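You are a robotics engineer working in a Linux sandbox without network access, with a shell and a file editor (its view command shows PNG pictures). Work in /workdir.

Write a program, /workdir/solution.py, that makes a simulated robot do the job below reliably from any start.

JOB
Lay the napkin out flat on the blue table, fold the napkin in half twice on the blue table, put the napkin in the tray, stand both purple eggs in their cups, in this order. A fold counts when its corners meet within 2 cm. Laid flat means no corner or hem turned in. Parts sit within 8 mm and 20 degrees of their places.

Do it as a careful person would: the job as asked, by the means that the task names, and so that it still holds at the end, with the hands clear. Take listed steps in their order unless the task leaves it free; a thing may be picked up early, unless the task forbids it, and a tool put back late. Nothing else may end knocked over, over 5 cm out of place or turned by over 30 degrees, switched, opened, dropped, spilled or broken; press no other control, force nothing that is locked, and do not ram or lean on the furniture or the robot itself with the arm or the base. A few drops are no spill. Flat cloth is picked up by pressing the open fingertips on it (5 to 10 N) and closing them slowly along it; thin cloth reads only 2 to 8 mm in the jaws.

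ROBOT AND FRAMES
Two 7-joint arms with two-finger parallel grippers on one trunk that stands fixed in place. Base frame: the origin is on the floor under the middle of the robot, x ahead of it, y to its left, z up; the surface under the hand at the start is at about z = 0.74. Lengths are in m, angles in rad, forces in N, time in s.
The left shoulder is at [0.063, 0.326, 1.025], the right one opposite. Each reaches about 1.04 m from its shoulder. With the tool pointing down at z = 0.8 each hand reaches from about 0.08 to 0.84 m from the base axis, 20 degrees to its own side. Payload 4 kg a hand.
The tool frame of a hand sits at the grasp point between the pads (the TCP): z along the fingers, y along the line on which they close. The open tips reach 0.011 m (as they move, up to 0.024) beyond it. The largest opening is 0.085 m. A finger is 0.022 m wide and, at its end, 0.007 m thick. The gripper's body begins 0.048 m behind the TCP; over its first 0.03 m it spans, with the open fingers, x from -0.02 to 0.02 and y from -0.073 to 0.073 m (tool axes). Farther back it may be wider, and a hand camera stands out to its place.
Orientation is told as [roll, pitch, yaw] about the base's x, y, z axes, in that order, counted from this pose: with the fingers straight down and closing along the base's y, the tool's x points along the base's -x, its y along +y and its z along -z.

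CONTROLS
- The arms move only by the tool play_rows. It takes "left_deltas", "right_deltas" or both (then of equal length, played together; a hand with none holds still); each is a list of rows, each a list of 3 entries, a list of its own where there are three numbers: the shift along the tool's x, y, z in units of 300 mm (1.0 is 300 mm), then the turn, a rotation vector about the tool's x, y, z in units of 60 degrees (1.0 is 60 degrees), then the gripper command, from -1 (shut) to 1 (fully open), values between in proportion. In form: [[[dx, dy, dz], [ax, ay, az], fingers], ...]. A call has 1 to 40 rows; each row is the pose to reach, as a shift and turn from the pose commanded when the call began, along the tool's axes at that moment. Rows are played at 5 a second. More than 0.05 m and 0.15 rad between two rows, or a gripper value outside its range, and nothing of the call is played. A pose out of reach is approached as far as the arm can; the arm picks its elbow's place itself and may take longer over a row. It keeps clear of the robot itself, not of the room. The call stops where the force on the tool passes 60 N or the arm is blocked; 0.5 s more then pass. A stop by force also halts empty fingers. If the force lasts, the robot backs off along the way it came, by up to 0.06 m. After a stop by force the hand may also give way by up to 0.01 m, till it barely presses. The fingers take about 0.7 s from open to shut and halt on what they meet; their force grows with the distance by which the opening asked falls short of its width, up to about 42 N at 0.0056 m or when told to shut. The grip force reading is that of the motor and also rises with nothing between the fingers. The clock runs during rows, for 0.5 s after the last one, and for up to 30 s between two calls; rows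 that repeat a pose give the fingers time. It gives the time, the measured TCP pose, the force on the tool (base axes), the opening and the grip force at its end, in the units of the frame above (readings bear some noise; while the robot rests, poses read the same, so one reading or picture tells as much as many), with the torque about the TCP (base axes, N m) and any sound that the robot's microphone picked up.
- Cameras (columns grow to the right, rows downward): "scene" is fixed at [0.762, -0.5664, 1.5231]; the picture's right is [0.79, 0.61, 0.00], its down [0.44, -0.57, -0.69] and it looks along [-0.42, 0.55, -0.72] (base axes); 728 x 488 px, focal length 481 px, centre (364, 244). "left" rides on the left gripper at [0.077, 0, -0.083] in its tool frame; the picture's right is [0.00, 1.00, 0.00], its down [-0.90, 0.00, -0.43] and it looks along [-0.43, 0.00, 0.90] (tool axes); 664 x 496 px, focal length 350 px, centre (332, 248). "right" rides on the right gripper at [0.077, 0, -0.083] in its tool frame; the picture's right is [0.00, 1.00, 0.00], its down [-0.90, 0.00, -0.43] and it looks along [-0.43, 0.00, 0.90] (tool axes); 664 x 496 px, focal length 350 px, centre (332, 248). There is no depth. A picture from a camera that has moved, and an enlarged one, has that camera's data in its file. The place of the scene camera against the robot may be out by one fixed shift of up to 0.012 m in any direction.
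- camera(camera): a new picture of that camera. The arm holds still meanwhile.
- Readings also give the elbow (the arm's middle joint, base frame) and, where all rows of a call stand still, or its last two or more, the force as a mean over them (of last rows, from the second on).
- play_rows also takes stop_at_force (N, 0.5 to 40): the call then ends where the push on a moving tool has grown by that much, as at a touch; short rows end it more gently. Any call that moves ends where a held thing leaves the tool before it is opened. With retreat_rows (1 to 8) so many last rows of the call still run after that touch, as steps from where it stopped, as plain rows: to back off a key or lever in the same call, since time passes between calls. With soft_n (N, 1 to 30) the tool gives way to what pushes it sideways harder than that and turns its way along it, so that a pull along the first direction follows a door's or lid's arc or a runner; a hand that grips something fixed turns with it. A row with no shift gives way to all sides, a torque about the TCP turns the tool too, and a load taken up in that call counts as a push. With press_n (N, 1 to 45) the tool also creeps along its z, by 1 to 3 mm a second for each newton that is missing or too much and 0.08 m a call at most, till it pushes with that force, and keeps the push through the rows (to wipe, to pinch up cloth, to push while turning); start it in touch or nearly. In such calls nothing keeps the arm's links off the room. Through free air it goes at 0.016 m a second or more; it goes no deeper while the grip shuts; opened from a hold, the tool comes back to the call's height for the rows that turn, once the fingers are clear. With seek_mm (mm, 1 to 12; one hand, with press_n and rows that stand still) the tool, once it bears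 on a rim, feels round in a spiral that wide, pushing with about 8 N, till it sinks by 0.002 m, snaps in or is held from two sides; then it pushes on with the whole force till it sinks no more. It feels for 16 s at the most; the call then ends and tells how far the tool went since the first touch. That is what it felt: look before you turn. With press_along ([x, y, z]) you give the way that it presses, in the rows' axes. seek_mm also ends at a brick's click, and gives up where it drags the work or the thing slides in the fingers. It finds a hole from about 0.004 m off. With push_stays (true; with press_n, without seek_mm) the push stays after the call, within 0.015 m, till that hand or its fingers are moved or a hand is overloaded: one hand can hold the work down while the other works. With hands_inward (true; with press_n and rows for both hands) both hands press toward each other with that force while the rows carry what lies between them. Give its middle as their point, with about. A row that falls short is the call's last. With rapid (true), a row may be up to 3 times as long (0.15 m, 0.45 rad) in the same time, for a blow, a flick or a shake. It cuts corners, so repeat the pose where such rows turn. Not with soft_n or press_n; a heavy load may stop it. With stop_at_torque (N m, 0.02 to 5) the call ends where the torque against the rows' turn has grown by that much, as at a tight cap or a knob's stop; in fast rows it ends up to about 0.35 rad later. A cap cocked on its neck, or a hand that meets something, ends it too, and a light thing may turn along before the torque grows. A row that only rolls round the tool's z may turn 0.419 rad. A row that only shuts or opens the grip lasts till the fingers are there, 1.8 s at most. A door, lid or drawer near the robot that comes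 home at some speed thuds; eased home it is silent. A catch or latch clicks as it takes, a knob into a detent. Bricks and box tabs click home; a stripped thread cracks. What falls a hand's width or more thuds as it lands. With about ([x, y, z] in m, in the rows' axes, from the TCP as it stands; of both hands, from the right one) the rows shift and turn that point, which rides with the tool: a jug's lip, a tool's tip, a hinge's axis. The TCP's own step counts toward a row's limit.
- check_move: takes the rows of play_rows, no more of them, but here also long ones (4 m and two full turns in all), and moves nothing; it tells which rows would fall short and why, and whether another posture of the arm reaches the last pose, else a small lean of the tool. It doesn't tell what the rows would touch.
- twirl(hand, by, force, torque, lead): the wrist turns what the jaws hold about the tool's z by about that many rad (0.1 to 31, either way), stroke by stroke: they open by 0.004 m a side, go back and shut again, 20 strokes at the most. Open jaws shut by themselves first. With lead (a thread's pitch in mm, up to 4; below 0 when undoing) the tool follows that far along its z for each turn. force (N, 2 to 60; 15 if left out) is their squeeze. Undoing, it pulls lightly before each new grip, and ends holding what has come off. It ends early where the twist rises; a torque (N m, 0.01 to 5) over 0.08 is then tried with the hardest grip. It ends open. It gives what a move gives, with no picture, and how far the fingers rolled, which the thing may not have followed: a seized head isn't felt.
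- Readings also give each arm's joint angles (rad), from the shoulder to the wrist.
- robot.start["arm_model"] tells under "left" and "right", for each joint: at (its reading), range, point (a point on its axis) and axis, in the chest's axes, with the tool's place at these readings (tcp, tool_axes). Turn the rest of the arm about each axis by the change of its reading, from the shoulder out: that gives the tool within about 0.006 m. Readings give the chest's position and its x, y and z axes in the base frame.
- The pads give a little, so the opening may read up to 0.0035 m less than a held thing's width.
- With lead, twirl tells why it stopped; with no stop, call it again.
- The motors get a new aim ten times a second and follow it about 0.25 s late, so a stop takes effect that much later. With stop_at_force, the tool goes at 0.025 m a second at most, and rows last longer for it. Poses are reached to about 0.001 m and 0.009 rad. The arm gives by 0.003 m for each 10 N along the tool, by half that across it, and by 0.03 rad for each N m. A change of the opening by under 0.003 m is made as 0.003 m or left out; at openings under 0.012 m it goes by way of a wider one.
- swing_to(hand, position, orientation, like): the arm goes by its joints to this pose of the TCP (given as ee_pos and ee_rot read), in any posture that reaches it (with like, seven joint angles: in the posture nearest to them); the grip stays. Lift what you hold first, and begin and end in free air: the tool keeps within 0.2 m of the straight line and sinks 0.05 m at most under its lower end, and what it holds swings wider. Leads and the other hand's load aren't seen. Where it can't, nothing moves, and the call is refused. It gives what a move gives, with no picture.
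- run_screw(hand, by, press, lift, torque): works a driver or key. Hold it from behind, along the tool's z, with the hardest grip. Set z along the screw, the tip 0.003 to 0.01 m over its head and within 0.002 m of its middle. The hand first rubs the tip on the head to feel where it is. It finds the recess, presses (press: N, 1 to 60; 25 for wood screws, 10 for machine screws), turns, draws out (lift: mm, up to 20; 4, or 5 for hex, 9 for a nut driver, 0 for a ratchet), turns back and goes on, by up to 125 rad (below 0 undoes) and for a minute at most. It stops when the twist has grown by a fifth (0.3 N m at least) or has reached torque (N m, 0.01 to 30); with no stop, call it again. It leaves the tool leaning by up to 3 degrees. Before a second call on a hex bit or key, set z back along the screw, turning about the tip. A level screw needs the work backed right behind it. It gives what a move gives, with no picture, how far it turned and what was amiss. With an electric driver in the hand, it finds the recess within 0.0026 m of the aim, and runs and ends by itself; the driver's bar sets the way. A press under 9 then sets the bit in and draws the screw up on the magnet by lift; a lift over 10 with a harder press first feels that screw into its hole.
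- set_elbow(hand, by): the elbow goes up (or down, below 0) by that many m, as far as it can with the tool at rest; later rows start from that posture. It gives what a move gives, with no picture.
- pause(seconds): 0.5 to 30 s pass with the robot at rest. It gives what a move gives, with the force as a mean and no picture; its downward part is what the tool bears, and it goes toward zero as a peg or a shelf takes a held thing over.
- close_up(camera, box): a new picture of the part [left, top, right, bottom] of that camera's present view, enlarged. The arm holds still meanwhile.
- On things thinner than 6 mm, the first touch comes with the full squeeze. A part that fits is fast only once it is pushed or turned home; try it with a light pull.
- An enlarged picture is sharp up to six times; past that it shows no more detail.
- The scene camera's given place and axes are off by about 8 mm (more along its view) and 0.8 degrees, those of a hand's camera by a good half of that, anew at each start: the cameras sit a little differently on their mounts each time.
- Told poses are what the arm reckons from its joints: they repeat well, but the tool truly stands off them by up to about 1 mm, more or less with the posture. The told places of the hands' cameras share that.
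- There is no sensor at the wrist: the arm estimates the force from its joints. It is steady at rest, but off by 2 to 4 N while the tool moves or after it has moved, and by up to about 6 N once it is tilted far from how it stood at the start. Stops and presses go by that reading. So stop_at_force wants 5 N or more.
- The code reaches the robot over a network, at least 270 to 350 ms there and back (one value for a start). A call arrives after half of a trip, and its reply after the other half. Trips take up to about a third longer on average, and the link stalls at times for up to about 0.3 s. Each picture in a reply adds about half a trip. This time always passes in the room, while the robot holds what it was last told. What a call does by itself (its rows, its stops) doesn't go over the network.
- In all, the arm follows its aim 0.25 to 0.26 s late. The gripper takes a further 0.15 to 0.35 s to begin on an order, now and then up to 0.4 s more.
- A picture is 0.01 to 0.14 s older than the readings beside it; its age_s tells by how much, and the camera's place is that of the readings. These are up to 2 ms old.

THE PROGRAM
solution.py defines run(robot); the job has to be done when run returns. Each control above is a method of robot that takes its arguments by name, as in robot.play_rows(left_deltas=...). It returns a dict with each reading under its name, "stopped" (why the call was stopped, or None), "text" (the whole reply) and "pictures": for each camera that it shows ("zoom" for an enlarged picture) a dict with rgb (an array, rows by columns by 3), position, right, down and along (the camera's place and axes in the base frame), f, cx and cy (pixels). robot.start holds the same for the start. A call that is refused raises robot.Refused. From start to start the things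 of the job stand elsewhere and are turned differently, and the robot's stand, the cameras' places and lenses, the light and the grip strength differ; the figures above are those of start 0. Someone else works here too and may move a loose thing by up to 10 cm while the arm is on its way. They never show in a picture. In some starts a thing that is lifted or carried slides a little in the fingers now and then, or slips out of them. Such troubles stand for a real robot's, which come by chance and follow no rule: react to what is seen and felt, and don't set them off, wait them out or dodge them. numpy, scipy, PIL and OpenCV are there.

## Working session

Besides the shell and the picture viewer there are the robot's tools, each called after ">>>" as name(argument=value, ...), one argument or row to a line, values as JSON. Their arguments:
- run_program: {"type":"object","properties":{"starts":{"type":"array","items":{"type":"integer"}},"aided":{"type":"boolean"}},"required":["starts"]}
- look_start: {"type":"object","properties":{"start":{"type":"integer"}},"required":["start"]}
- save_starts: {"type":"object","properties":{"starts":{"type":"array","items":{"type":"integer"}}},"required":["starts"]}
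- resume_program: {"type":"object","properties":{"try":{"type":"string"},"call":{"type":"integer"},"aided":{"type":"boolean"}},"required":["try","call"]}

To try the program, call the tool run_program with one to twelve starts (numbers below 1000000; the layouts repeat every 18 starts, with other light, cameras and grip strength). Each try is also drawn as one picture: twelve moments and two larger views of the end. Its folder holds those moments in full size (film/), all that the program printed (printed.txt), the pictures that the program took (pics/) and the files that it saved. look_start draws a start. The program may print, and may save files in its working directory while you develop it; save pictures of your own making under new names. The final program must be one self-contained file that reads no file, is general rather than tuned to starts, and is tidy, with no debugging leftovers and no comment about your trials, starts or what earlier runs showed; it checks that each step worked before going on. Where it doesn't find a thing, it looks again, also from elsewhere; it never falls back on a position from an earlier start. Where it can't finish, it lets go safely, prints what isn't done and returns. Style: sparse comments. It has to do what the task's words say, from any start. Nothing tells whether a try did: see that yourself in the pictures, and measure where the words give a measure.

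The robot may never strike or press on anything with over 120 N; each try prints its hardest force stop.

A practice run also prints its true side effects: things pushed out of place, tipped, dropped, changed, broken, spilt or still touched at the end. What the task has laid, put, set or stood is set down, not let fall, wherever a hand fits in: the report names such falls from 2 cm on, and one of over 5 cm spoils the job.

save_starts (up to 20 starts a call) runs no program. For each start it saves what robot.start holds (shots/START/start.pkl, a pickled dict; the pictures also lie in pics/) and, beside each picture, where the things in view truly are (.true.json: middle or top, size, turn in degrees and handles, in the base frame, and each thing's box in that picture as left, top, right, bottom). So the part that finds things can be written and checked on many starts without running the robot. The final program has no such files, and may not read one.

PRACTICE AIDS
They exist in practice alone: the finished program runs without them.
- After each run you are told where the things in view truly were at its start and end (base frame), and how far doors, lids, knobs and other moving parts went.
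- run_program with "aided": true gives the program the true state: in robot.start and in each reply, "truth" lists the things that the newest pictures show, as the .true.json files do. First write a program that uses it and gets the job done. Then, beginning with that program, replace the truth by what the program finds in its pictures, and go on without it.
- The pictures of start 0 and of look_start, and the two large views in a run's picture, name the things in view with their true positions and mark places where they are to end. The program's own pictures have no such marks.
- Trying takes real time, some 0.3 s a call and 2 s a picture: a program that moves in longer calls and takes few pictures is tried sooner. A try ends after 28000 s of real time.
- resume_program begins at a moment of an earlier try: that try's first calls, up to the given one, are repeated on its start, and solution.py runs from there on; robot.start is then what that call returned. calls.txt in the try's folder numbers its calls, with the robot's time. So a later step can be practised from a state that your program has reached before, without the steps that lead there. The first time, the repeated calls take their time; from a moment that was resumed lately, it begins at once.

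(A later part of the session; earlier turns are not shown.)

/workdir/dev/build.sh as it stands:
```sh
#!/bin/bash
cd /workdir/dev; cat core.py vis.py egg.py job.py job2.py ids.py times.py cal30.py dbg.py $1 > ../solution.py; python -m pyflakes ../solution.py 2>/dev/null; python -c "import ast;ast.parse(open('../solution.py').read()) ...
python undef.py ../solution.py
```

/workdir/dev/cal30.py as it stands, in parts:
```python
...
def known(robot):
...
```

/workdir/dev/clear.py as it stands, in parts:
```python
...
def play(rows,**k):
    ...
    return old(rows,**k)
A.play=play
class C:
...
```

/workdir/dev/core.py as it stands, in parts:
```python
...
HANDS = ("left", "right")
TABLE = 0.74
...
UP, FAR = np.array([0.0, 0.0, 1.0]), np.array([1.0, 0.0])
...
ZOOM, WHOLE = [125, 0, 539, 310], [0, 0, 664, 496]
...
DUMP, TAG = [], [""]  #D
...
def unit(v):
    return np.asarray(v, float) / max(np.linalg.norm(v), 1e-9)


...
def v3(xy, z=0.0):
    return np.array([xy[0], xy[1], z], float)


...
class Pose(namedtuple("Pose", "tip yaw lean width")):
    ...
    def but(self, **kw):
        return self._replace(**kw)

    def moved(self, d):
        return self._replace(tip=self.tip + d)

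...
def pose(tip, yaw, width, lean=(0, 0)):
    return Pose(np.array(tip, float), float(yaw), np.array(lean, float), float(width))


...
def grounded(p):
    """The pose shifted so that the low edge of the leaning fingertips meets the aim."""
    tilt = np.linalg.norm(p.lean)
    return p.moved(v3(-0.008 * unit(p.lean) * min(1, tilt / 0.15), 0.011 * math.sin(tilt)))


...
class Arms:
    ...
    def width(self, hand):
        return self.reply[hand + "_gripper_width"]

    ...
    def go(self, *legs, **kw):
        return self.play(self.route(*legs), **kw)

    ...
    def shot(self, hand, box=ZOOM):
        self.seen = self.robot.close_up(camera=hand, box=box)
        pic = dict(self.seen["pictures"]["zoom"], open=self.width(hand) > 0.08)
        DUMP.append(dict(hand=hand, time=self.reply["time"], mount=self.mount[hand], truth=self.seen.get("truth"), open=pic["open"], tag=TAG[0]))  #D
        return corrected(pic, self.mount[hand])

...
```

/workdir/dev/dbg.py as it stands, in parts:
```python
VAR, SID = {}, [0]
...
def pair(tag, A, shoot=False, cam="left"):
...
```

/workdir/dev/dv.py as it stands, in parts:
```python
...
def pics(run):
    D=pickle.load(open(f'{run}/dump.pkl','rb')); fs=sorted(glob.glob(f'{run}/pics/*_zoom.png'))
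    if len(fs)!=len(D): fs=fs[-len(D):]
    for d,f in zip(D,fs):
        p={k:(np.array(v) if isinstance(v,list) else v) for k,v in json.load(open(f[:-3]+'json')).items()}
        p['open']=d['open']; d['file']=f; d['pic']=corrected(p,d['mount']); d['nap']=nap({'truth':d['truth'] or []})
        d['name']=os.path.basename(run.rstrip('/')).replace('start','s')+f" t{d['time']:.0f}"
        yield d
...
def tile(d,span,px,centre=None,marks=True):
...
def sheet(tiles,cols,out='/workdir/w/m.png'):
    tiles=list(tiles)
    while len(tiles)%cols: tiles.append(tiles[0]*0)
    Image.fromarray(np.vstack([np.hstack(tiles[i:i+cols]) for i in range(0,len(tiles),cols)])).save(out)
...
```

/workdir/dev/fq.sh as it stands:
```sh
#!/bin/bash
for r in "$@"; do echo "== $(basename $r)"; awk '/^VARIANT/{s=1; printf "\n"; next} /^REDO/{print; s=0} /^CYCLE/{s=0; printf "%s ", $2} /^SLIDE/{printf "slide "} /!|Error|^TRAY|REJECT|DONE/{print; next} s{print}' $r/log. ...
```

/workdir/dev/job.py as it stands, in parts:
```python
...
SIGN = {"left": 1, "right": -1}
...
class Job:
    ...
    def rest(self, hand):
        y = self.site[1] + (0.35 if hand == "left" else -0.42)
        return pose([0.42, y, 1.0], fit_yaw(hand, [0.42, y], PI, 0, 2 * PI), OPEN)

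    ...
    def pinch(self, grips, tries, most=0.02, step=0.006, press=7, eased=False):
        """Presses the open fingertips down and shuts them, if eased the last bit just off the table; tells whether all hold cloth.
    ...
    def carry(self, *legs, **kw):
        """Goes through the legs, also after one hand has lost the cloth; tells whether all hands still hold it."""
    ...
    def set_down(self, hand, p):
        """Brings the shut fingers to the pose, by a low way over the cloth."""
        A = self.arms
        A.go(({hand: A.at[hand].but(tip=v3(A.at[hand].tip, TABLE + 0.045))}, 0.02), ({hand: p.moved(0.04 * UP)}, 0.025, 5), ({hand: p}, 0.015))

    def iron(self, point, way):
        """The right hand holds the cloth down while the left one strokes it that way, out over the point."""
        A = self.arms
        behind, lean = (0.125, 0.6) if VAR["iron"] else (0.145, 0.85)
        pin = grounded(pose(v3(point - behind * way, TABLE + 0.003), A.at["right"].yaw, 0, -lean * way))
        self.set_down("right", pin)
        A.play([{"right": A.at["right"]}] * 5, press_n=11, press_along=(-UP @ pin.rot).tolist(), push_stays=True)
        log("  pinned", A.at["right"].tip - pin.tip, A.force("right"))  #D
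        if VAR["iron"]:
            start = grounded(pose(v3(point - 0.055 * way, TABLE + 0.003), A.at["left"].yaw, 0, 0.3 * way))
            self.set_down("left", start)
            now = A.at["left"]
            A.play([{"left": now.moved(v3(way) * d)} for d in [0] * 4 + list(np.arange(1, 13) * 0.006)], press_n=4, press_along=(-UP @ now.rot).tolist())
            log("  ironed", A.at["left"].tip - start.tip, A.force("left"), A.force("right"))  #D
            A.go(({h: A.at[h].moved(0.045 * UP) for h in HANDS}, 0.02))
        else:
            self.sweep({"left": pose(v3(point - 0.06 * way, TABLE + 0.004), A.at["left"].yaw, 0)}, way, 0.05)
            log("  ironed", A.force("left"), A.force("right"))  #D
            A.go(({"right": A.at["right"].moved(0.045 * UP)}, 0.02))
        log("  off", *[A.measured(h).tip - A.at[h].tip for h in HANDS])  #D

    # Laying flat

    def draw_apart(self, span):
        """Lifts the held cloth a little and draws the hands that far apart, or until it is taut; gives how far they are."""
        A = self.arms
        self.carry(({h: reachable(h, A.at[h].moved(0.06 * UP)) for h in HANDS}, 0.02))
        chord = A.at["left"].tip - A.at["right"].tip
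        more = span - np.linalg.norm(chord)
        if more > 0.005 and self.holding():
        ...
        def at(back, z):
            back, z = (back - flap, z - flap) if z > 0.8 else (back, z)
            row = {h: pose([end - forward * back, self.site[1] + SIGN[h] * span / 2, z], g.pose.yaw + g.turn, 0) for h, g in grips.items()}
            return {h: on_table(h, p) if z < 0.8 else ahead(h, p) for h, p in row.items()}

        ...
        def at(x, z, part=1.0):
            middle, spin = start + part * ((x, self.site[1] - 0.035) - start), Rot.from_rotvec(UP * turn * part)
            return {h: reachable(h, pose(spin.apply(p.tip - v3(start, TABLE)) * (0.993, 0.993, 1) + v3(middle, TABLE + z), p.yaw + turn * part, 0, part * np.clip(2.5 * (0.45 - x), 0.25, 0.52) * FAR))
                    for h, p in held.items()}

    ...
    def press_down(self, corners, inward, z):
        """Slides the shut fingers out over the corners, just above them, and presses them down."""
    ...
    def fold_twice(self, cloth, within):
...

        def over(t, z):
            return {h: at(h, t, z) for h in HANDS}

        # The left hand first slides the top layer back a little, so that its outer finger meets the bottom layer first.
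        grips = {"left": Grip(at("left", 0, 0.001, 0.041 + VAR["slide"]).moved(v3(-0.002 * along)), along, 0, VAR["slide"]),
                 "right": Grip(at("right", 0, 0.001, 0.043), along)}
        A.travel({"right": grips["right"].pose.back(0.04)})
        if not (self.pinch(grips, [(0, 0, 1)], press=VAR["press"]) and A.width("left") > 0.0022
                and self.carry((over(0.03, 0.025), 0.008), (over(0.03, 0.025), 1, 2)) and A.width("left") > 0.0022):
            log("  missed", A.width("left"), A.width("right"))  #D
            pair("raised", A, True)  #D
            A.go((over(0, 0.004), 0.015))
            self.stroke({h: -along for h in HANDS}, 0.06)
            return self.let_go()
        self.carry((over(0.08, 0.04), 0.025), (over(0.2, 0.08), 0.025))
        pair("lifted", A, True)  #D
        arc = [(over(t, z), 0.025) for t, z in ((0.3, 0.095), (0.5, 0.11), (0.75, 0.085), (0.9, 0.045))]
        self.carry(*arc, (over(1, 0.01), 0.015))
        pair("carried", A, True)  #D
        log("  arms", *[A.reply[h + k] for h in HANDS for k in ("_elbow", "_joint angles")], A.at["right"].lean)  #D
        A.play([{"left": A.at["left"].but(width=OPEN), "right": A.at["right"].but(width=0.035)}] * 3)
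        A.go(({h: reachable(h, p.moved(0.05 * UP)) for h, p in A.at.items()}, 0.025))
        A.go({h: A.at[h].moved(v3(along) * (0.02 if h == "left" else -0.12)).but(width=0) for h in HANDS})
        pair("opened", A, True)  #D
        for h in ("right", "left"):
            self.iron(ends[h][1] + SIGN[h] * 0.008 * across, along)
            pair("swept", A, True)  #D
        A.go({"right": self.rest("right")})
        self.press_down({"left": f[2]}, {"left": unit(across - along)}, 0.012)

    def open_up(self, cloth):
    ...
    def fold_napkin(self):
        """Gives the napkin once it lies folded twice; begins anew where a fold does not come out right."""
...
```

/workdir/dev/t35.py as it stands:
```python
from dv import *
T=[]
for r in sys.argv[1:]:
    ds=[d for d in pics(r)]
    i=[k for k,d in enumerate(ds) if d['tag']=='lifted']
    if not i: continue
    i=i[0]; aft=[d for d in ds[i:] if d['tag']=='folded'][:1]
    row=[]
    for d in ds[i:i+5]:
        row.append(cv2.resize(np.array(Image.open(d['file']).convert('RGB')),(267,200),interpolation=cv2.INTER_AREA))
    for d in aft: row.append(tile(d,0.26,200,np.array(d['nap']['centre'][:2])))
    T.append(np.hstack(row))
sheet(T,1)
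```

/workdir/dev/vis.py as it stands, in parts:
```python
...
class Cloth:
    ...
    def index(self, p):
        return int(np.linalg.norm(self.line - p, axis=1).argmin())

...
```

```bash
cd /workdir/dev; F='^w|@(raised|look|opened|swept)|FOLD|corner|missed|lost|!|Error|TRAY|REDO|REJECT|pinch' ./fq.sh ../runs/081_* | cut -c1-150 | sed -E 's/ B \[[^]]*\] \[[^]]*\]//; s/\((l|r) [-0-9.]+,[-0-9.]+ /(/g'; grep -h -E "pinned|ironed|  off" ../runs/081_start{27,28}/log.txt
```

```text
== 081_start20

w1 w-1 w1 
  pinch 240.8 [(0.002),(0.002)]
  @look [0,-7,-2] [2,-2,0] FOLD 267.2 0.51 gap [3,7]  l 179 3 0.98 [3,-5]  r 179 5 0.98 [4,2]
  pinch 279.2 [(0.0026),(0.005)]
  @opened [-7,8,14] [-120,-53,2] [0,0]
  @swept [-7,8,14] [-121,-53,2] [0]
  @swept [-6,10,5] [-115,-50,2] [0]
  @look [-6,9,4] [-115,-51,2] FOLD 341.2 0.27 gap 126  l [182,191,179,180] 4 0.2 False
  pinch 357.7 [(0.0017)]
TRAY 385.6 gap 128 0.26 true off [-1,6] seen [2,8]  l [174,184,172,171] 4 0.16 False
REJECT
== 081_start22

w1 w-1 w-1 w1 w1 w-1 w1T 
  pinch 364 [(0.0021),(0.0021)]
  @look [2,-6,-6] [2,1,-8] FOLD 388.8 0.5 gap [8,9]  l 176 3 0.97 [5,-6]  r 181 6 0.97 [3,1]
  pinch 399.5 [(0.0024),(0.0036)]
  @opened [-14,10,8] [-22,0,19] [0,0]
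  @swept [-12,9,7] [-19,-5,19] [0]
  @swept [-11,10,7] [-16,-5,19] [0]
  @look [-9,11,5] [-10,0,12] FOLD 461.1 0.26 gap 16  l [181,191,176,180] 5 0.92 [6,-3]
  pinch 476 [(0.0021)]
TRAY 502.1 gap 21 0.26 true off [0,6] seen [2,4]  l [175,180,171,173] 3 0.93 [3,-4]
== 081_start25

w1 
  pinch 117.6 [(0.002),(0.002)]
  @look [-2,-3,-4] [-1,-4,-3] FOLD 143.3 0.5 gap [5,5]  l 178 6 0.98 [3,-6]  r 179 3 0.99 [3,1]
  pinch 155 [(0.002),(0.0036)]
  missed 0.002 0.0036
  @raised [-332,-23,32] [-312,-8,11] [0.002,0.0036]
  @look [-348,-4,9] [-327,1,0] FOLD 165.8 0.48 gap [5,23]  l 179 6 0.98 [3,-6]  r 178 5 0.87 [6,-9]
  pinch 177.3 [(0.0028),(0.0044)]
  @opened [-4,-10,28] [-13,2,9] [0,0]
  @swept [1,-14,25] [-10,1,8] [0,0]
  @swept [13,-4,0] [-11,8,1] [0,0]
  @look [13,-4,0] [-11,9,1] FOLD 235.4 0.26 gap 27  l [176,188,185,177] 13 0.93 [-0,-20]
  pinch 251.8 [(0.002)]
TRAY 277.6 gap 27 0.25 true off [4,0] seen [6,3]  l [167,176,188,165] 8 0.49 False
REJECT
== 081_start26

w1 w-1 w1 w-1T 
  pinch 278.7 [(0.0023),(0.0036)]
  @look [3,-7,-6] [2,1,-5] FOLD 304.2 0.5 gap [5,10]  l 179 2 0.9 [1,-4]  r 179 4 0.98 [2,1]
  pinch 317 [(0.0057),(0.0027)]
  @opened [-21,-19,2] [-23,-11,19] [0,0]
  @swept [-21,-20,2] [-23,-12,19] [0]
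  @swept [-22,-18,2] [-24,-7,21] [0]
  @look [-15,-11,2] [-5,20,4] FOLD 377.5 0.27 gap 33  l [191,203,181,182] 12 0.55 False
  pinch 393.3 [(0.0032)]
TRAY 422.7 gap 32 0.25 true off [6,-6] seen [7,-3]  l [166,185,184,168] 15 0.85 [0,-14]
== 081_start27

w1 
  pinch 119.2 [(0.002),(0.002)]
  @look [4,-8,-9] [2,-4,-2] FOLD 146.1 0.51 gap [5,12]  l 178 3 0.98 [4,-8]  r 180 5 0.98 [5,2]
  pinch 157 [(0.0069),(0.0043)]
  @opened [0,5,8] [-76,-19,9] [0,0]
  @swept [0,5,5] [-5,5,7] [0,0]
  @swept [2,7,1] [2,3,6] [0,0]
  @look [2,7,2] [1,4,4] FOLD 214.5 0.27 gap 11  l [182,190,180,180] 3 0.95 [5,-2]
  pinch 239.3 [(0.0033)]
TRAY 268.2 gap 9 0.25 true off [-2,1] seen [2,-1]  l [170,173,169,174] 13 0.98 [-1,-0]
== 081_start28

w1 
  pinch 115.8 [(0.004),(0.0019)]
  @look [-1,-2,-2] [3,-4,-7] FOLD 143.2 0.5 gap [3,9]  l 179 6 0.98 [4,-6]  r 180 4 0.98 [4,1]
  pinch 155.3 [(0.0019),(0.004)]
  missed 0.0019 0.004
  @raised [-329,-30,31] [-344,-22,-5] [0.0019,0.004]
  @look [-352,-5,6] [-347,-2,-5] FOLD 165.9 0.49 gap [4,12]  l 179 5 0.98 [3,-6]  r 180 5 0.91 [6,-3]
  pinch 176.8 [(0.0072),(0.0036)]
   ! 186.3 left hand out of reach,approached as far as the arm can: row 14 (row 14: the arm would meet the other arm; short by 0.005 m and 0 rad)
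  @opened [1,-2,2] [-16,-4,5] [0,0]
  @swept [1,-1,3] [-15,-2,6] [0]
  @swept [1,1,2] [-15,6,5] [0]
  @look [1,2,2] [-15,8,4] FOLD 239.6 0.26 gap 17  l [180,187,180,181] 8 0.92 [1,-15]
  pinch 255.5 [(0.0016)]
TRAY 282.1 gap 17 0.25 true off [1,6] seen [4,8]
REJECT
== 081_start29

w1 w-1T 
  pinch 206.7 [(0.0024),(0.0021)]
  @look [1,1,-11] [-3,8,0] FOLD 232.1 0.5 gap [9,11]  l 179 3 0.94 [3,-1]  r 177 3 0.99 [1,6]
  pinch 243.8 [(0.0059),(0.0046)]
  @opened [-9,-3,18] [-6,0,19] [0,0]
  @swept [-6,0,15] [-4,1,15] [0,0]
  @swept [-1,0,8] [-2,3,7] [0,0]
  @look [-1,0,7] [-1,3,7] FOLD 301.4 0.26 gap 9  l [182,181,181,179] 2 0.98 [2,-2]
  pinch 316 [(0.0018)]
TRAY 344.9 gap 10 0.25 true off [0,4] seen [2,4]  l [164,178,170,169] 3 0.98 [2,0]
== 081_start30

w1 w-1 
  pinch 159.2 [(0.0021),(0.0025)]
  @look [0,2,-5] [1,-4,-1] FOLD 185.7 0.5 gap [4,5]  l 179 3 0.99 [2,-2]  r 178 3 0.99 [3,2]
  pinch 197.3 [(0.0021),(0.0025)]
  missed 0.0021 0.0025
  @raised [-327,-39,35] [-322,-24,30] [0.0021,0.0025]
  @look [-346,-5,10] [-343,-8,6] FOLD 208.4 0.49 gap [6,6]  l 181 3 0.99 [3,-1]  r 176 4 0.79 [3,-3]
  pinch 219.9 [(0.0021),(0.0025)]
  missed 0.0021 0.0025
  @raised [-288,-10,27] [-298,-9,16] [0.0021,0.0025]
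  @look [-339,-5,21] [-333,-5,10] FOLD 230.9 0.49 gap [6,13]  l 182 2 0.99 [3,-1]  r 176 6 0.66 False
  pinch 241.9 [(0.0036),(0.0044)]
  @opened [16,-12,15] [-5,-16,11] [0,0]
  @swept [16,-12,14] [-5,-16,10] [0]
  @swept [17,-8,5] [3,-10,11] [0]
  @look [17,-8,0] [9,-9,5] FOLD 304.2 0.25 gap 19  l [181,180,175,180] 6 0.9 [8,0]
  pinch 321.6 [(0.0021)]
TRAY 350.4 gap 17 0.25 true off [0,7] seen [2,9]
REJECT
== 081_start33

w1 w-1 
  pinch 160.9 [(0.0019),(0.0024)]
  @look [-1,-6,-1] [3,-4,-1] FOLD 187.2 0.5 gap [5,6]  l 178 3 0.99 [2,-3]  r 179 5 0.98 [5,1]
  pinch 199.9 [(0.0024),(0.0019)]
  missed 0.0019 0.0019
  @raised [-319,-25,53] [-338,-25,32] [0.0019,0.0019]
  @look [-358,-10,3] [-357,-10,0] FOLD 214.3 0.49 gap [3,6]  l 180 2 0.99 [2,-2]  r 174 10 0.01 False
  pinch 226.7 [(0.0029),(0.0024)]
  @opened [4,5,9] [-67,-18,22] [0,0]
  @swept [9,4,8] [-60,-23,22] [0,0]
  @swept [29,-3,2] [-30,-11,22] [0,0]
  @look [29,-3,2] [-29,-2,17] FOLD 287.6 0.27 gap 60  l [187,178,192,179] 4 0.22 False
  pinch 307.4 [(0.0065)]
TRAY 336.9 gap 61 0.27 true off [10,-17] seen [12,-10]
REJECT
== 081_start36

w1 w-1 
  pinch 203.2 [(0.0019),(0.0019)]
  @look [2,-1,-1] [0,1,-1] FOLD 228.3 0.5 gap [1,2]  l 177 1 0.98 [2,-1]  r 180 3 0.98 [4,-0]
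  pinch 239.8 [(0.0036),(0.0053)]
  @opened [-49,1,11] [-53,-8,4] [0,0]
  @swept [30,5,5] [27,1,5] [0]
  @swept [30,5,5] [27,2,5] [0]
  @look [30,5,5] [27,2,5] FOLD 301.9 0.28 gap 32  l [194,183,192,182] 1 0.98 [5,-30]
  pinch 318.3 [(0.0016)]
TRAY 343.8 gap 30 0.27 true off [-2,1] seen [4,5]  l [191,174,193,177] 11 0.99 [-7,-32]
REJECT
== 081_start37

w1 
  pinch 115.5 [(0.002),(0.002)]
  @look [1,-3,-2] [1,-2,-3] FOLD 140.4 0.5 gap [4,4]  l 178 4 0.98 [3,-5]  r 179 2 0.98 [3,1]
  pinch 151.2 [(0.002),(0.0052)]
  missed 0.002 0.0052
  @raised [-310,-33,45] [-340,-33,7] [0.002,0.0052]
  @look [-346,-11,17] [-350,-13,-2] FOLD 161.9 0.48 gap [4,20]  l 180 3 0.98 [3,-5]  r 176 7 0.73 [8,-9]
  pinch 173.5 [(0.0028),(0.0032)]
  @opened [10,-7,0] [-43,-2,3] [0,0]
  @swept [11,-7,0] [-15,-13,3] [0,0]
  @swept [11,-2,0] [2,-1,1] [0,0]
  @look [11,-2,0] [4,2,0] FOLD 229.9 0.26 gap 12  l [182,185,180,180] 7 0.92 [1,-6]
  pinch 252.1 [(0.002)]
TRAY 277.8 gap 11 0.24 true off [5,0] seen [6,1]  l [159,176,183,168] 7 0.85 [2,-10]
== 081_start39

w1 
  pinch 123.6 [(0.002),(0.002)]
  @look [-2,2,-3] [1,1,-1] FOLD 149.9 0.5 gap [2,4]  l 177 1 0.99 [2,0]  r 180 3 0.99 [4,1]
  pinch 160.9 [(0.0062),(0.0031)]
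  @opened [4,2,3] [-3,3,17] [0,0]
  @swept [4,2,2] [-2,6,15] [0,0]
  @swept [3,2,2] [0,6,7] [0,0]
  @look [3,3,2] [0,6,6] FOLD 218.8 0.26 gap 8  l [181,183,180,181] 1 0.98 [0,-2]
  pinch 242.9 [(0.0055)]
TRAY 270.5 gap 8 0.26 true off [0,-4] seen [5,-5]  l [174,178,168,169] 12 0.98 [-1,1]
  pinned [-0.0011, 0.0047, -0.0051] [-0.81, -3.1, 8.11]
  ironed [-0.0008, 0.0717, -0.0026] [-1.1, -4.9, 3.5] [-1.1, 0.0, 11.3]
  off [-0.0003, 0.0019, -0.0013] [0.0, 0.0, 0.0]
  pinned [0.0008, 0.0023, -0.0049] [0.0, -2.21, 7.09]
  ironed [0.0, 0.0699, -0.0025] [-1.2, -7.2, 2.4] [-0.4, 2.2, 9.2]
  off [0.0001, 0.0035, -0.0009] [0.0, 0.0, 0.0]
  pinned [0.0009, 0.0016, -0.0069] [-2.97, -1.03, 6.92]
  ironed [1.1, -0.7, -1.0] [-3.2, -1.4, 11.1]
  off [-0.0002, 0.0005, -0.0002] [0.0, 0.0, 0.0]
  pinned [0.0012, 0.0013, -0.007] [-3.33, 0.18, 7.53]
  ironed [0.1, -0.3, 0.5] [-2.4, 2.1, 10.8]
  off [-0.0005, 0.0001, -0.0009] [0.0, 0.0, 0.0]
```

```bash
cd /workdir/dev; python t35.py ../runs/081_start{20,26,36,33,25}; F='@(lifted|carried)' ./fq.sh ../runs/081_* | cut -c1-150 | sed -E 's/ B \[[^]]*\] \[[^]]*\]//' | grep -v '^$' | paste - - - | cut -c1-170
```

```text
== 081_start20	  @lifted [-288,-8,88] [-317,-45,35] [0.0023,0.004]	  @carried [-41,6,30] [-102,-63,21] [0.0026,0.004]
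== 081_start22	  @lifted [-239,-2,82] [-287,-28,76] [0.0024,0.0027]	  @carried [-22,10,10] [-57,-17,16] [0.0024,0.0027]
== 081_start25	  @lifted [-269,-17,82] [-238,-13,88] [0.0028,0.0044]	  @carried [-58,-11,15] [-27,-8,12] [0.0028,0.0044]
== 081_start26	  @lifted [-254,-23,105] [-269,-23,100] [0.0032,0.0021]	  @carried [-29,-29,27] [-47,-17,33] [0.0032,0.0021]
== 081_start27	  @lifted [-289,-24,92] [-290,-24,73] [0.0023,0.0043]	  @carried [-68,-17,30] [-71,-17,12] [0.0023,0.004]
== 081_start28	  @lifted [-261,-15,99] [-265,-12,89] [0.0029,0.0036]	  @carried [-43,-13,38] [-52,-15,28] [0.0029,0.0036]
== 081_start29	  @lifted [-286,-25,72] [-287,-19,82] [0.0035,0.0046]	  @carried [-58,-9,7] [-61,-8,19] [0.0035,0.0046]
== 081_start30	  @lifted [-252,-24,118] [-261,-20,85] [0.0036,0.0029]	  @carried [-29,-27,50] [-49,-27,27] [0.0036,0.0029]
== 081_start33	  @lifted [-255,-3,104] [-273,-22,72] [0.0029,0.0024]	  @carried [-33,-10,36] [-61,-26,11] [0.0029,0.0024]
== 081_start36	  @lifted [-270,-9,97] [-291,-28,73] [0.0036,0.0043]	  @carried [-48,-9,19] [-51,-7,4] [0.0036,0.0043]
== 081_start37	  @lifted [-251,-31,121] [-261,-23,93] [0.0028,0.0032]	  @carried [-39,-30,53] [-50,-23,26] [0.0028,0.0032]
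== 081_start39	  @lifted [-270,-6,95] [-291,-21,78] [0.0031,0.002]	  @carried [-46,2,24] [-60,-2,5] [0.0035,0.002]
```

View /workdir/w/m.png

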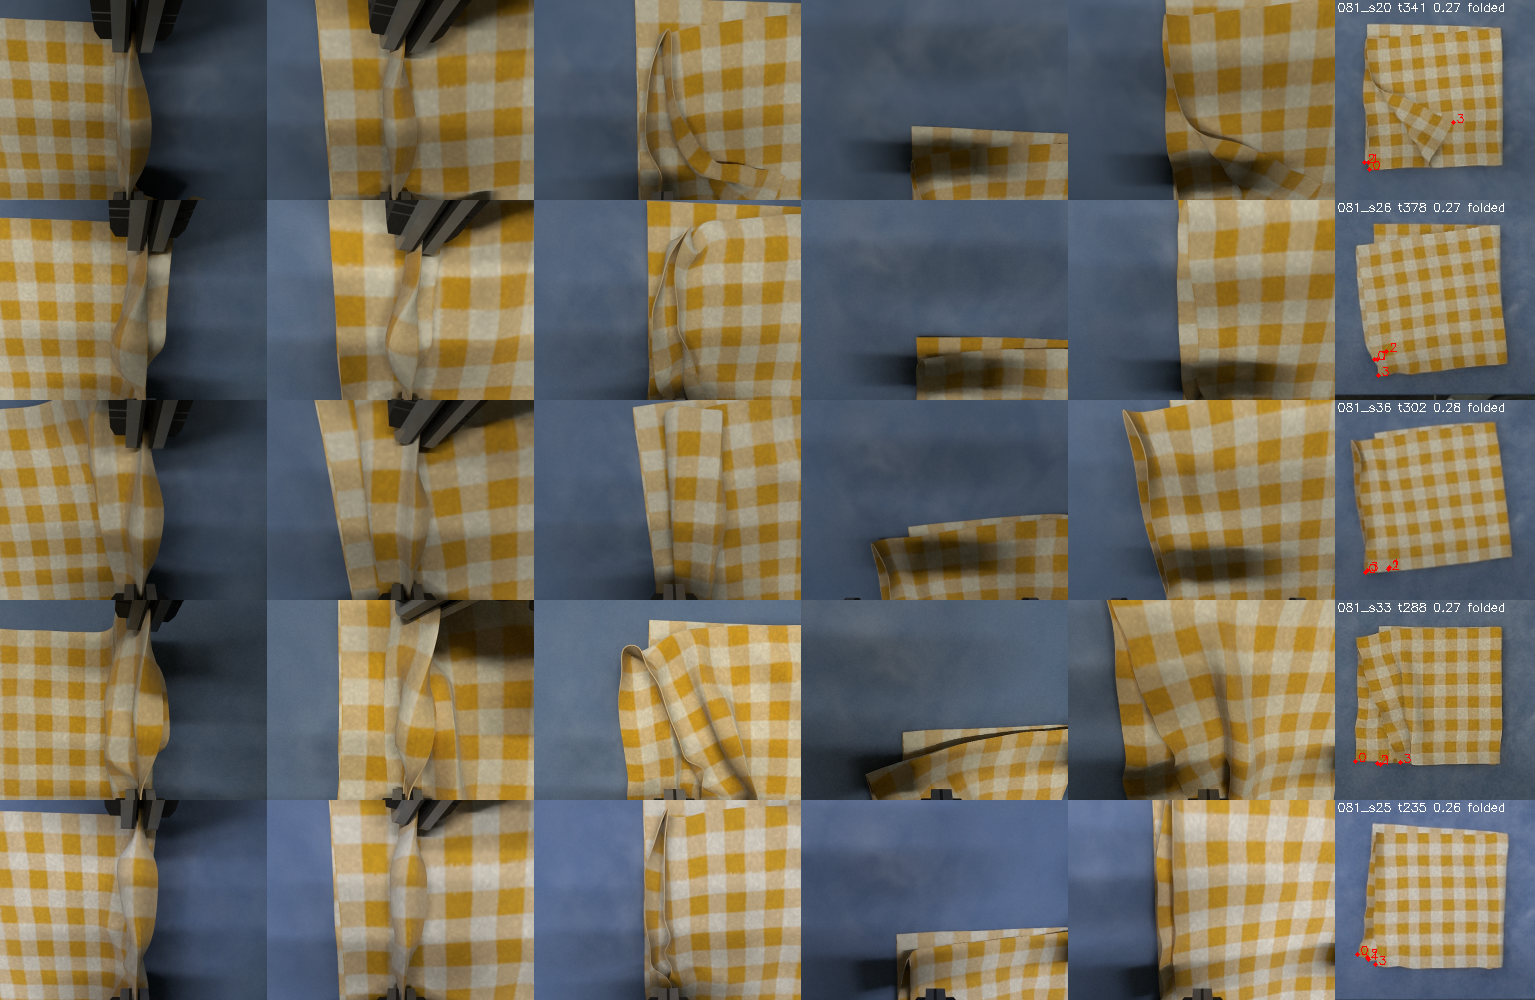

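```bash
cd /workdir/dev; cat > t36.py <<'E'
from dv import *
T=[]
for r in sys.argv[1:]:
    ds=[d for d in pics(r)]
    i=[k for k,d in enumerate(ds) if d['tag']=='lifted'][0]
    bef=[d for d in ds[:i] if d['tag']=='folded'][-1]
    row=[tile(bef,0.42,330,np.array(bef['nap']['centre'][:2]))]
    for d in ds[i:i+2]:
        row.append(cv2.resize(np.array(Image.open(d['file']).convert('RGB')),(440,330),interpolation=cv2.INTER_AREA))
    T.append(np.hstack(row))
sheet(T,1)
E
python t36.py ../runs/081_start36 ../runs/080_start39 ../runs/080_start36 ../runs/081_start39; grep -h -E "CYCLE|pinch|laid" ../runs/081_start36/log.txt ../runs/080_start39/log.txt | cut -c1-160
```

```text
CYCLE w1 0.289 [0.5941, 0.2708] C [0.7038, 0.1049] C
  pinch 31.2 [('left', [0.01, 0.04], 2.92, 0.0019), ('right', [0.02, -0.33], 4.67, 0.0036)]
  laid 53.1 1 0.289 True False
CYCLE w-1 0.289 [0.3236, 0.3295] C [0.3165, 0.0326] C
  pinch 120.3 [('left', [-0.04, 0.0], 1.52, 0.0036), ('right', [-0.04, 0.0], 4.76, 0.0019)]
  laid 137.2 -1 0.289 True False
  pinch 203.2 [('left', [-0.0, 0.0], 1.57, 0.0019), ('right', [0.0, 0.0], 4.7, 0.0019)]
  pinch 239.8 [('left', [-0.16, -0.03], 3.13, 0.0036), ('right', [0.38, -0.04], 3.14, 0.0053)]
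  pinch 318.3 [('right', [0.0, 0.01], 5.59, 0.0016)]
CYCLE w1 0.271 [0.6608, 0.3142] C [0.7558, 0.1333] D
  pinch 29.4 [('left', [0.0, 0.03], 2.92, 0.002), ('right', [-0.33, -0.25], 3.69, 0.0016)]
  laid 49.6 1 0.271 True False
CYCLE w-1 0.289 [0.4243, 0.3592] C [0.4261, 0.0662] C
  pinch 96.0 [('left', [-0.04, -0.01], 1.62, 0.002), ('right', [-0.05, 0.0], 4.74, 0.002)]
  laid 113.3 -1 0.289 True False
  pinch 185.9 [('left', [-0.0, 0.0], 1.55, 0.002), ('right', [-0.0, 0.0], 4.68, 0.002)]
  pinch 222.0 [('left', [-0.29, -0.03], 3.14, 0.0031), ('right', [0.26, -0.03], 3.14, 0.0039)]
  pinch 284.3 [('right', [0.03, -0.38], 4.79, 0.002)]
```

View /workdir/w/m.png

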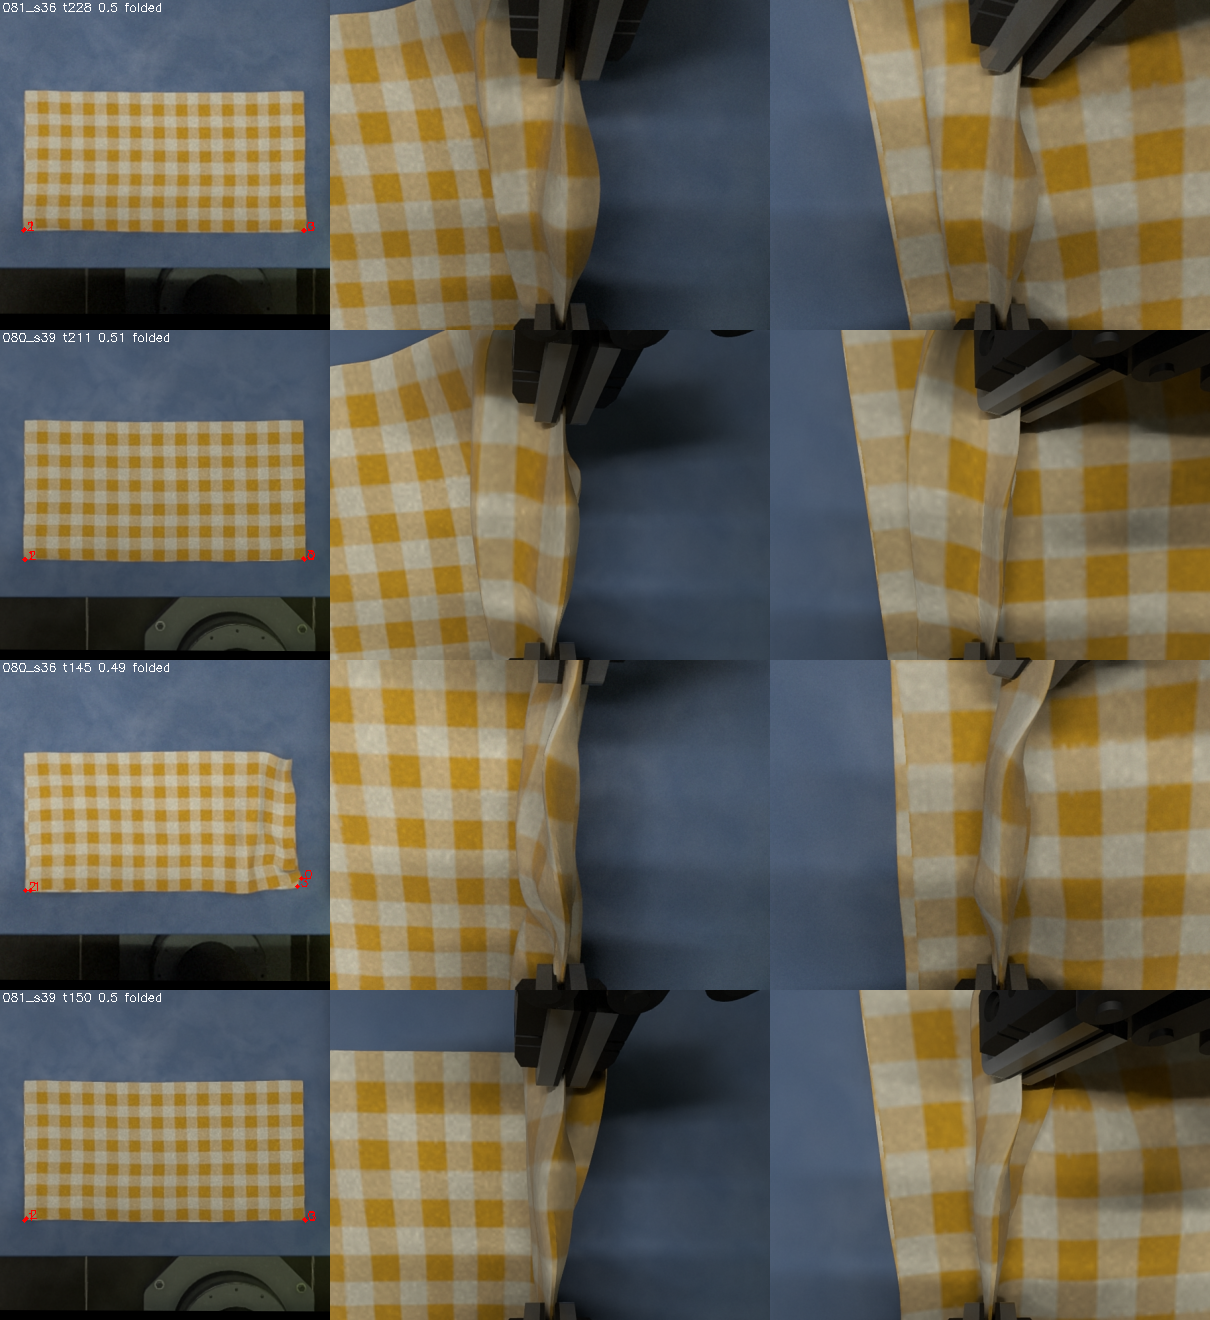

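```bash
cd /workdir/runs; ls -d --time-style=full-iso -l */ | awk '{print substr($7,1,8), $9}' | grep -v -E "^.{9}0(7[0-9]|8[01])_" | awk '{split($2,a,"_"); c[a[1]]++; t[a[1]]=$1; n[a[1]]=$2} END{for(k in c) print k, c[k], t[k], n[k]}' | sort | tail -42 | awk '{printf "%s:%s@%s ", $4,$2,$3}'; echo; cat ../dev/mkres.py; head -3 081_start27/calls.txt; grep -n "" 081_start27/calls.txt | sed -n 44,52p | cut -c1-150; nproc
```

```text
028_start3/:1@12:54:19 029_start9/:12@13:02:54 030_start6/:1@13:12:47 031_start3/:1@13:17:17 032_start6/:1@13:20:13 033_start3/:1@13:23:32 034_start9/:12@13:33:21 035_start4/:1@13:43:16 036_start8/:1@13:49:48 037_start9/:12@14:07:21 038_start4/:3@14:15:04 039_start9/:3@14:28:15 040_start9/:1@14:37:12 041_start9/:12@14:51:53 042_start9/:8@15:03:23 043_start4/:1@15:12:51 044_start4/:1@15:18:10 045_start3/:1@15:30:21 046_start3/:1@15:51:14 047_start9/:12@16:02:43 048_start16/:1@16:42:31 049_start5/:1@16:52:57 050_start4/:1@17:08:24 051_start11/:1@17:16:54 052_start9/:12@17:38:18 053_start9/:12@18:21:30 054_start8/:1@18:43:01 055_start8/:1@18:51:09 056_start8/:1@18:56:19 057_start29/:12@19:36:51 058_start18/:1@19:55:12 059_start27/:1@20:05:34 060_start27/:1@20:09:00 061_start18/:1@20:11:21 062_start24/:1@20:36:08 063_start24/:1@20:41:19 064_start24/:1@20:46:35 065_start18/:1@20:55:19 066_start27/:1@20:59:13 067_start41/:12@21:15:24 068_start41/:12@22:17:00 069_start41/:12@22:45:59 
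"""writes times.py: calibrations of resumable runs, by the robot times of their calls"""
import sys,re,json,glob
out={}
for r in sys.argv[1:]:
    L=open(r+'/log.txt').read()
    m=re.search(r'^calib \S+ (\[.*?\]) (\[.*?\]) (\[\[.*\]\])',L,re.M); t=re.search(r'^tray (\[.*?\]) (\[.*?\])',L,re.M)
    cal=[json.loads(x) for x in m.groups()+t.groups()]
    calls=[l.split() for l in open(r+'/calls.txt') if l[0].isdigit()]
    pts=[]
    for f in re.findall(r'^FOLD (\S+) open (\S+) gap (.*)|^overview (\S+) (0\.9[7-9]|1\.0)',L,re.M):
        T=float(f[0] or f[3]); c=next(c for c in calls if abs(float(c[1])-T)<0.06)
        out[float(c[1])]=cal; pts.append(f"{c[0]}@{T:.0f}:{f[1] or 'flat'}")
    print(r.split('/')[-1],*pts)
open('/workdir/dev/times.py','w').write('CAL = '+repr(out)+'\n')
1 8.7 s swing_to
2 16.2 s swing_to
3 18.5 s play_rows
44:44 137.2 s play_rows
45:45 139.3 s play_rows
46:46 142.0 s play_rows
47:47 146.1 s play_rows
48:48 146.4 s close_up
49:49 149.4 s play_rows
50:50 153.1 s play_rows
51:51 157.0 s play_rows
52:52 159.2 s play_rows
2
```

```bash
cd /workdir/dev; cp job.py job_v81.py; python - <<'E'
import re
s=open('job.py').read()
a=s.index('    def iron(self'); b=s.index('    # Laying flat')
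s=s[:a]+'''    def iron(self, point, way):
        """The right hand holds the cloth down while the left one strokes it that way, out over the point."""
        A = self.arms
        pin, start = (grounded(pose(v3(point - behind * way, TABLE + 0.002), A.at[h].yaw, 0, lean * way))
                      for h, behind, lean in (("right", 0.15, -0.6), ("left", 0.08, 0.3)))
        self.set_down("right", pin)
        A.play([{"right": A.at["right"]}] * 4, press_n=11, press_along=(-UP @ pin.rot).tolist(), push_stays=True)
        self.set_down("left", start)
        A.play([{"left": A.at["left"].moved(v3(way) * d)} for d in [0] * 2 + list(np.arange(14) * 0.0072)], press_n=4, press_along=(-UP @ start.rot).tolist())
        A.go(({h: A.at[h].moved(0.045 * UP) for h in HANDS}, 0.025))

'''+s[b:]
def R(a,b):
    global s
    assert s.count(a)==1,a
    s=s.replace(a,b)
R('''        A.go(({hand: A.at[hand].but(tip=v3(A.at[hand].tip, TABLE + 0.045))}, 0.02), ({hand: p.moved(0.04 * UP)}, 0.025, 5), ({hand: p}, 0.015))''',
'''        A.go(({hand: p.moved(0.04 * UP)}, 0.035), ({hand: p}, 0.015))''')
R('''        if not (self.pinch(grips, [(0, 0, 1)], press=VAR["press"]) and A.width("left") > 0.0022
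                and self.carry((over(0.03, 0.025), 0.008), (over(0.03, 0.025), 1, 2)) and A.width("left") > 0.0022):''',
'''        if not (self.pinch(grips, [(0, 0, 1)], press=VAR["press"]) and self.carry((over(0.03, 0.025), 0.008), (over(0.03, 0.025), 1, 2))):''')
R('''        pair("lifted", A, True)  #D
        arc = [(over(t, z), 0.025) for t, z in ((0.3, 0.095), (0.5, 0.11), (0.75, 0.085), (0.9, 0.045))]
        self.carry(*arc, (over(1, 0.01), 0.015))
        pair("carried", A, True)  #D
''','''        whole("lifted", self, f)  #D
        self.carry(*[(over(t, z), 0.025) for t, z in ((0.3, 0.095), (0.5, 0.11), (0.75, 0.085))])
        whole("high", self, f)  #D
        self.carry((over(0.87, 0.045), 0.025))
        whole("mid", self, f)  #D
        self.carry((over(0.95, 0.012), 0.015))
        whole("low", self, f)  #D
        self.carry((over(1, 0.01), 0.008))
        whole("carried", self, f)  #D
''')
R('''        for h in ("right", "left"):
            self.iron(ends[h][1] + SIGN[h] * 0.008 * across, along)
            pair("swept", A, True)  #D
        A.go({"right": self.rest("right")})
        self.press_down({"left": f[2]}, {"left": unit(across - along)}, 0.012)
''','''        for near in (0.024, 0.108, 0.157):
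            self.iron(f[1] - near * across, along)
            pair("swept", A, True)  #D
''')
R('(0.02 if h == "left" else -0.12)','(0.02 if h == "left" else -0.13)')
open('job.py','w').write(s)
s=open('dbg.py').read()
s+='''

def whole(tag, J, f):
    A = J.arms
    TAG[0] = tag
    for cam in HANDS[:1 + (tag in ("lifted", "high"))][::-1]:
        A.shot(cam, WHOLE)
        DUMP[-1].update(f=f, kind=J.kind, at={h: tuple(p) for h, p in A.at.items()})
    pair(tag, A)
'''
open('dbg.py','w').write(s)
E
cat > m10.py <<'E'


def main(robot):
    J, A, sid = known(robot)
    VAR.update(limit=170, accept=1, short=0.078, aside=-0.004, press=9, tilt=0.03, slide=0.006)
    J.shake_out = J.open_up = lambda *cloth: 1 / 0
    try:
        J.fold_napkin()
    except ZeroDivisionError:
        pass
E
./build.sh m10.py; sed -i 's/^A.play=play/A.play=play; J.kind=(0,0)/' clear.py; sed "s/IRON/1/" clear.py > clear2.py; python clear2.py 2 15; for r in ../runs/07[89]_* ../runs/08[01]_*; do echo $(basename $r | cut -d t -f3) $(grep -c ^CYCLE $r/log.txt); done | sort -n | awk '{a[$1]=a[$1]" "$2} END{for(k in a) printf "%s:%s; ", k, a[k]}'
```

```text
undefined: {}
2 ['RES[0.402-0.23][(236,0,262,686),(238,0,257,691),(238,1,257,691),(238,1,261,695),(260,23,268,666),(301,74,268,582),(310,80,268,485),(271,0,299,485),(271,0,390,485),(364,76,399,487),(365,76,403,465),(380,99,403,421),(271,0,308,421),(271,0,307,421),(364,76,317,423),(365,76,323,406),(373,84,323,387),(271,0,260,387),(271,0,258,387),(364,76,271,389),(364,76,288,629)][0.0,-0.6]'] 
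15 ['RES[0.552-0.08][(226,6,284,704),(232,7,286,703),(234,7,287,703),(234,7,290,705),(270,30,300,673),(324,87,304,660),(332,87,304,659),(271,0,356,659),(271,0,507,659),(364,76,539,661),(365,76,542,640),(380,99,542,599),(271,0,426,599),(271,0,426,599),(364,76,464,601),(365,76,468,585),(373,84,468,567),(271,0,380,567),(271,0,380,567),(364,76,422,569),(364,76,433,638)][-0.04,-0.68]'] 
20: 1 1 2 3; 22: 7; 23: 3 4; 25: 1; 26: 1 2 2 4; 27: 1 1 1 3; 28: 1 1 1 3; 29: 2 2; 30: 1 2 2 3; 33: 2 2 2 2; 34: 1 2 2; 35: 1 3 5; 36: 1 1 2 2; 37: 1 1 1 1; 39: 1 1 1 2; 
```

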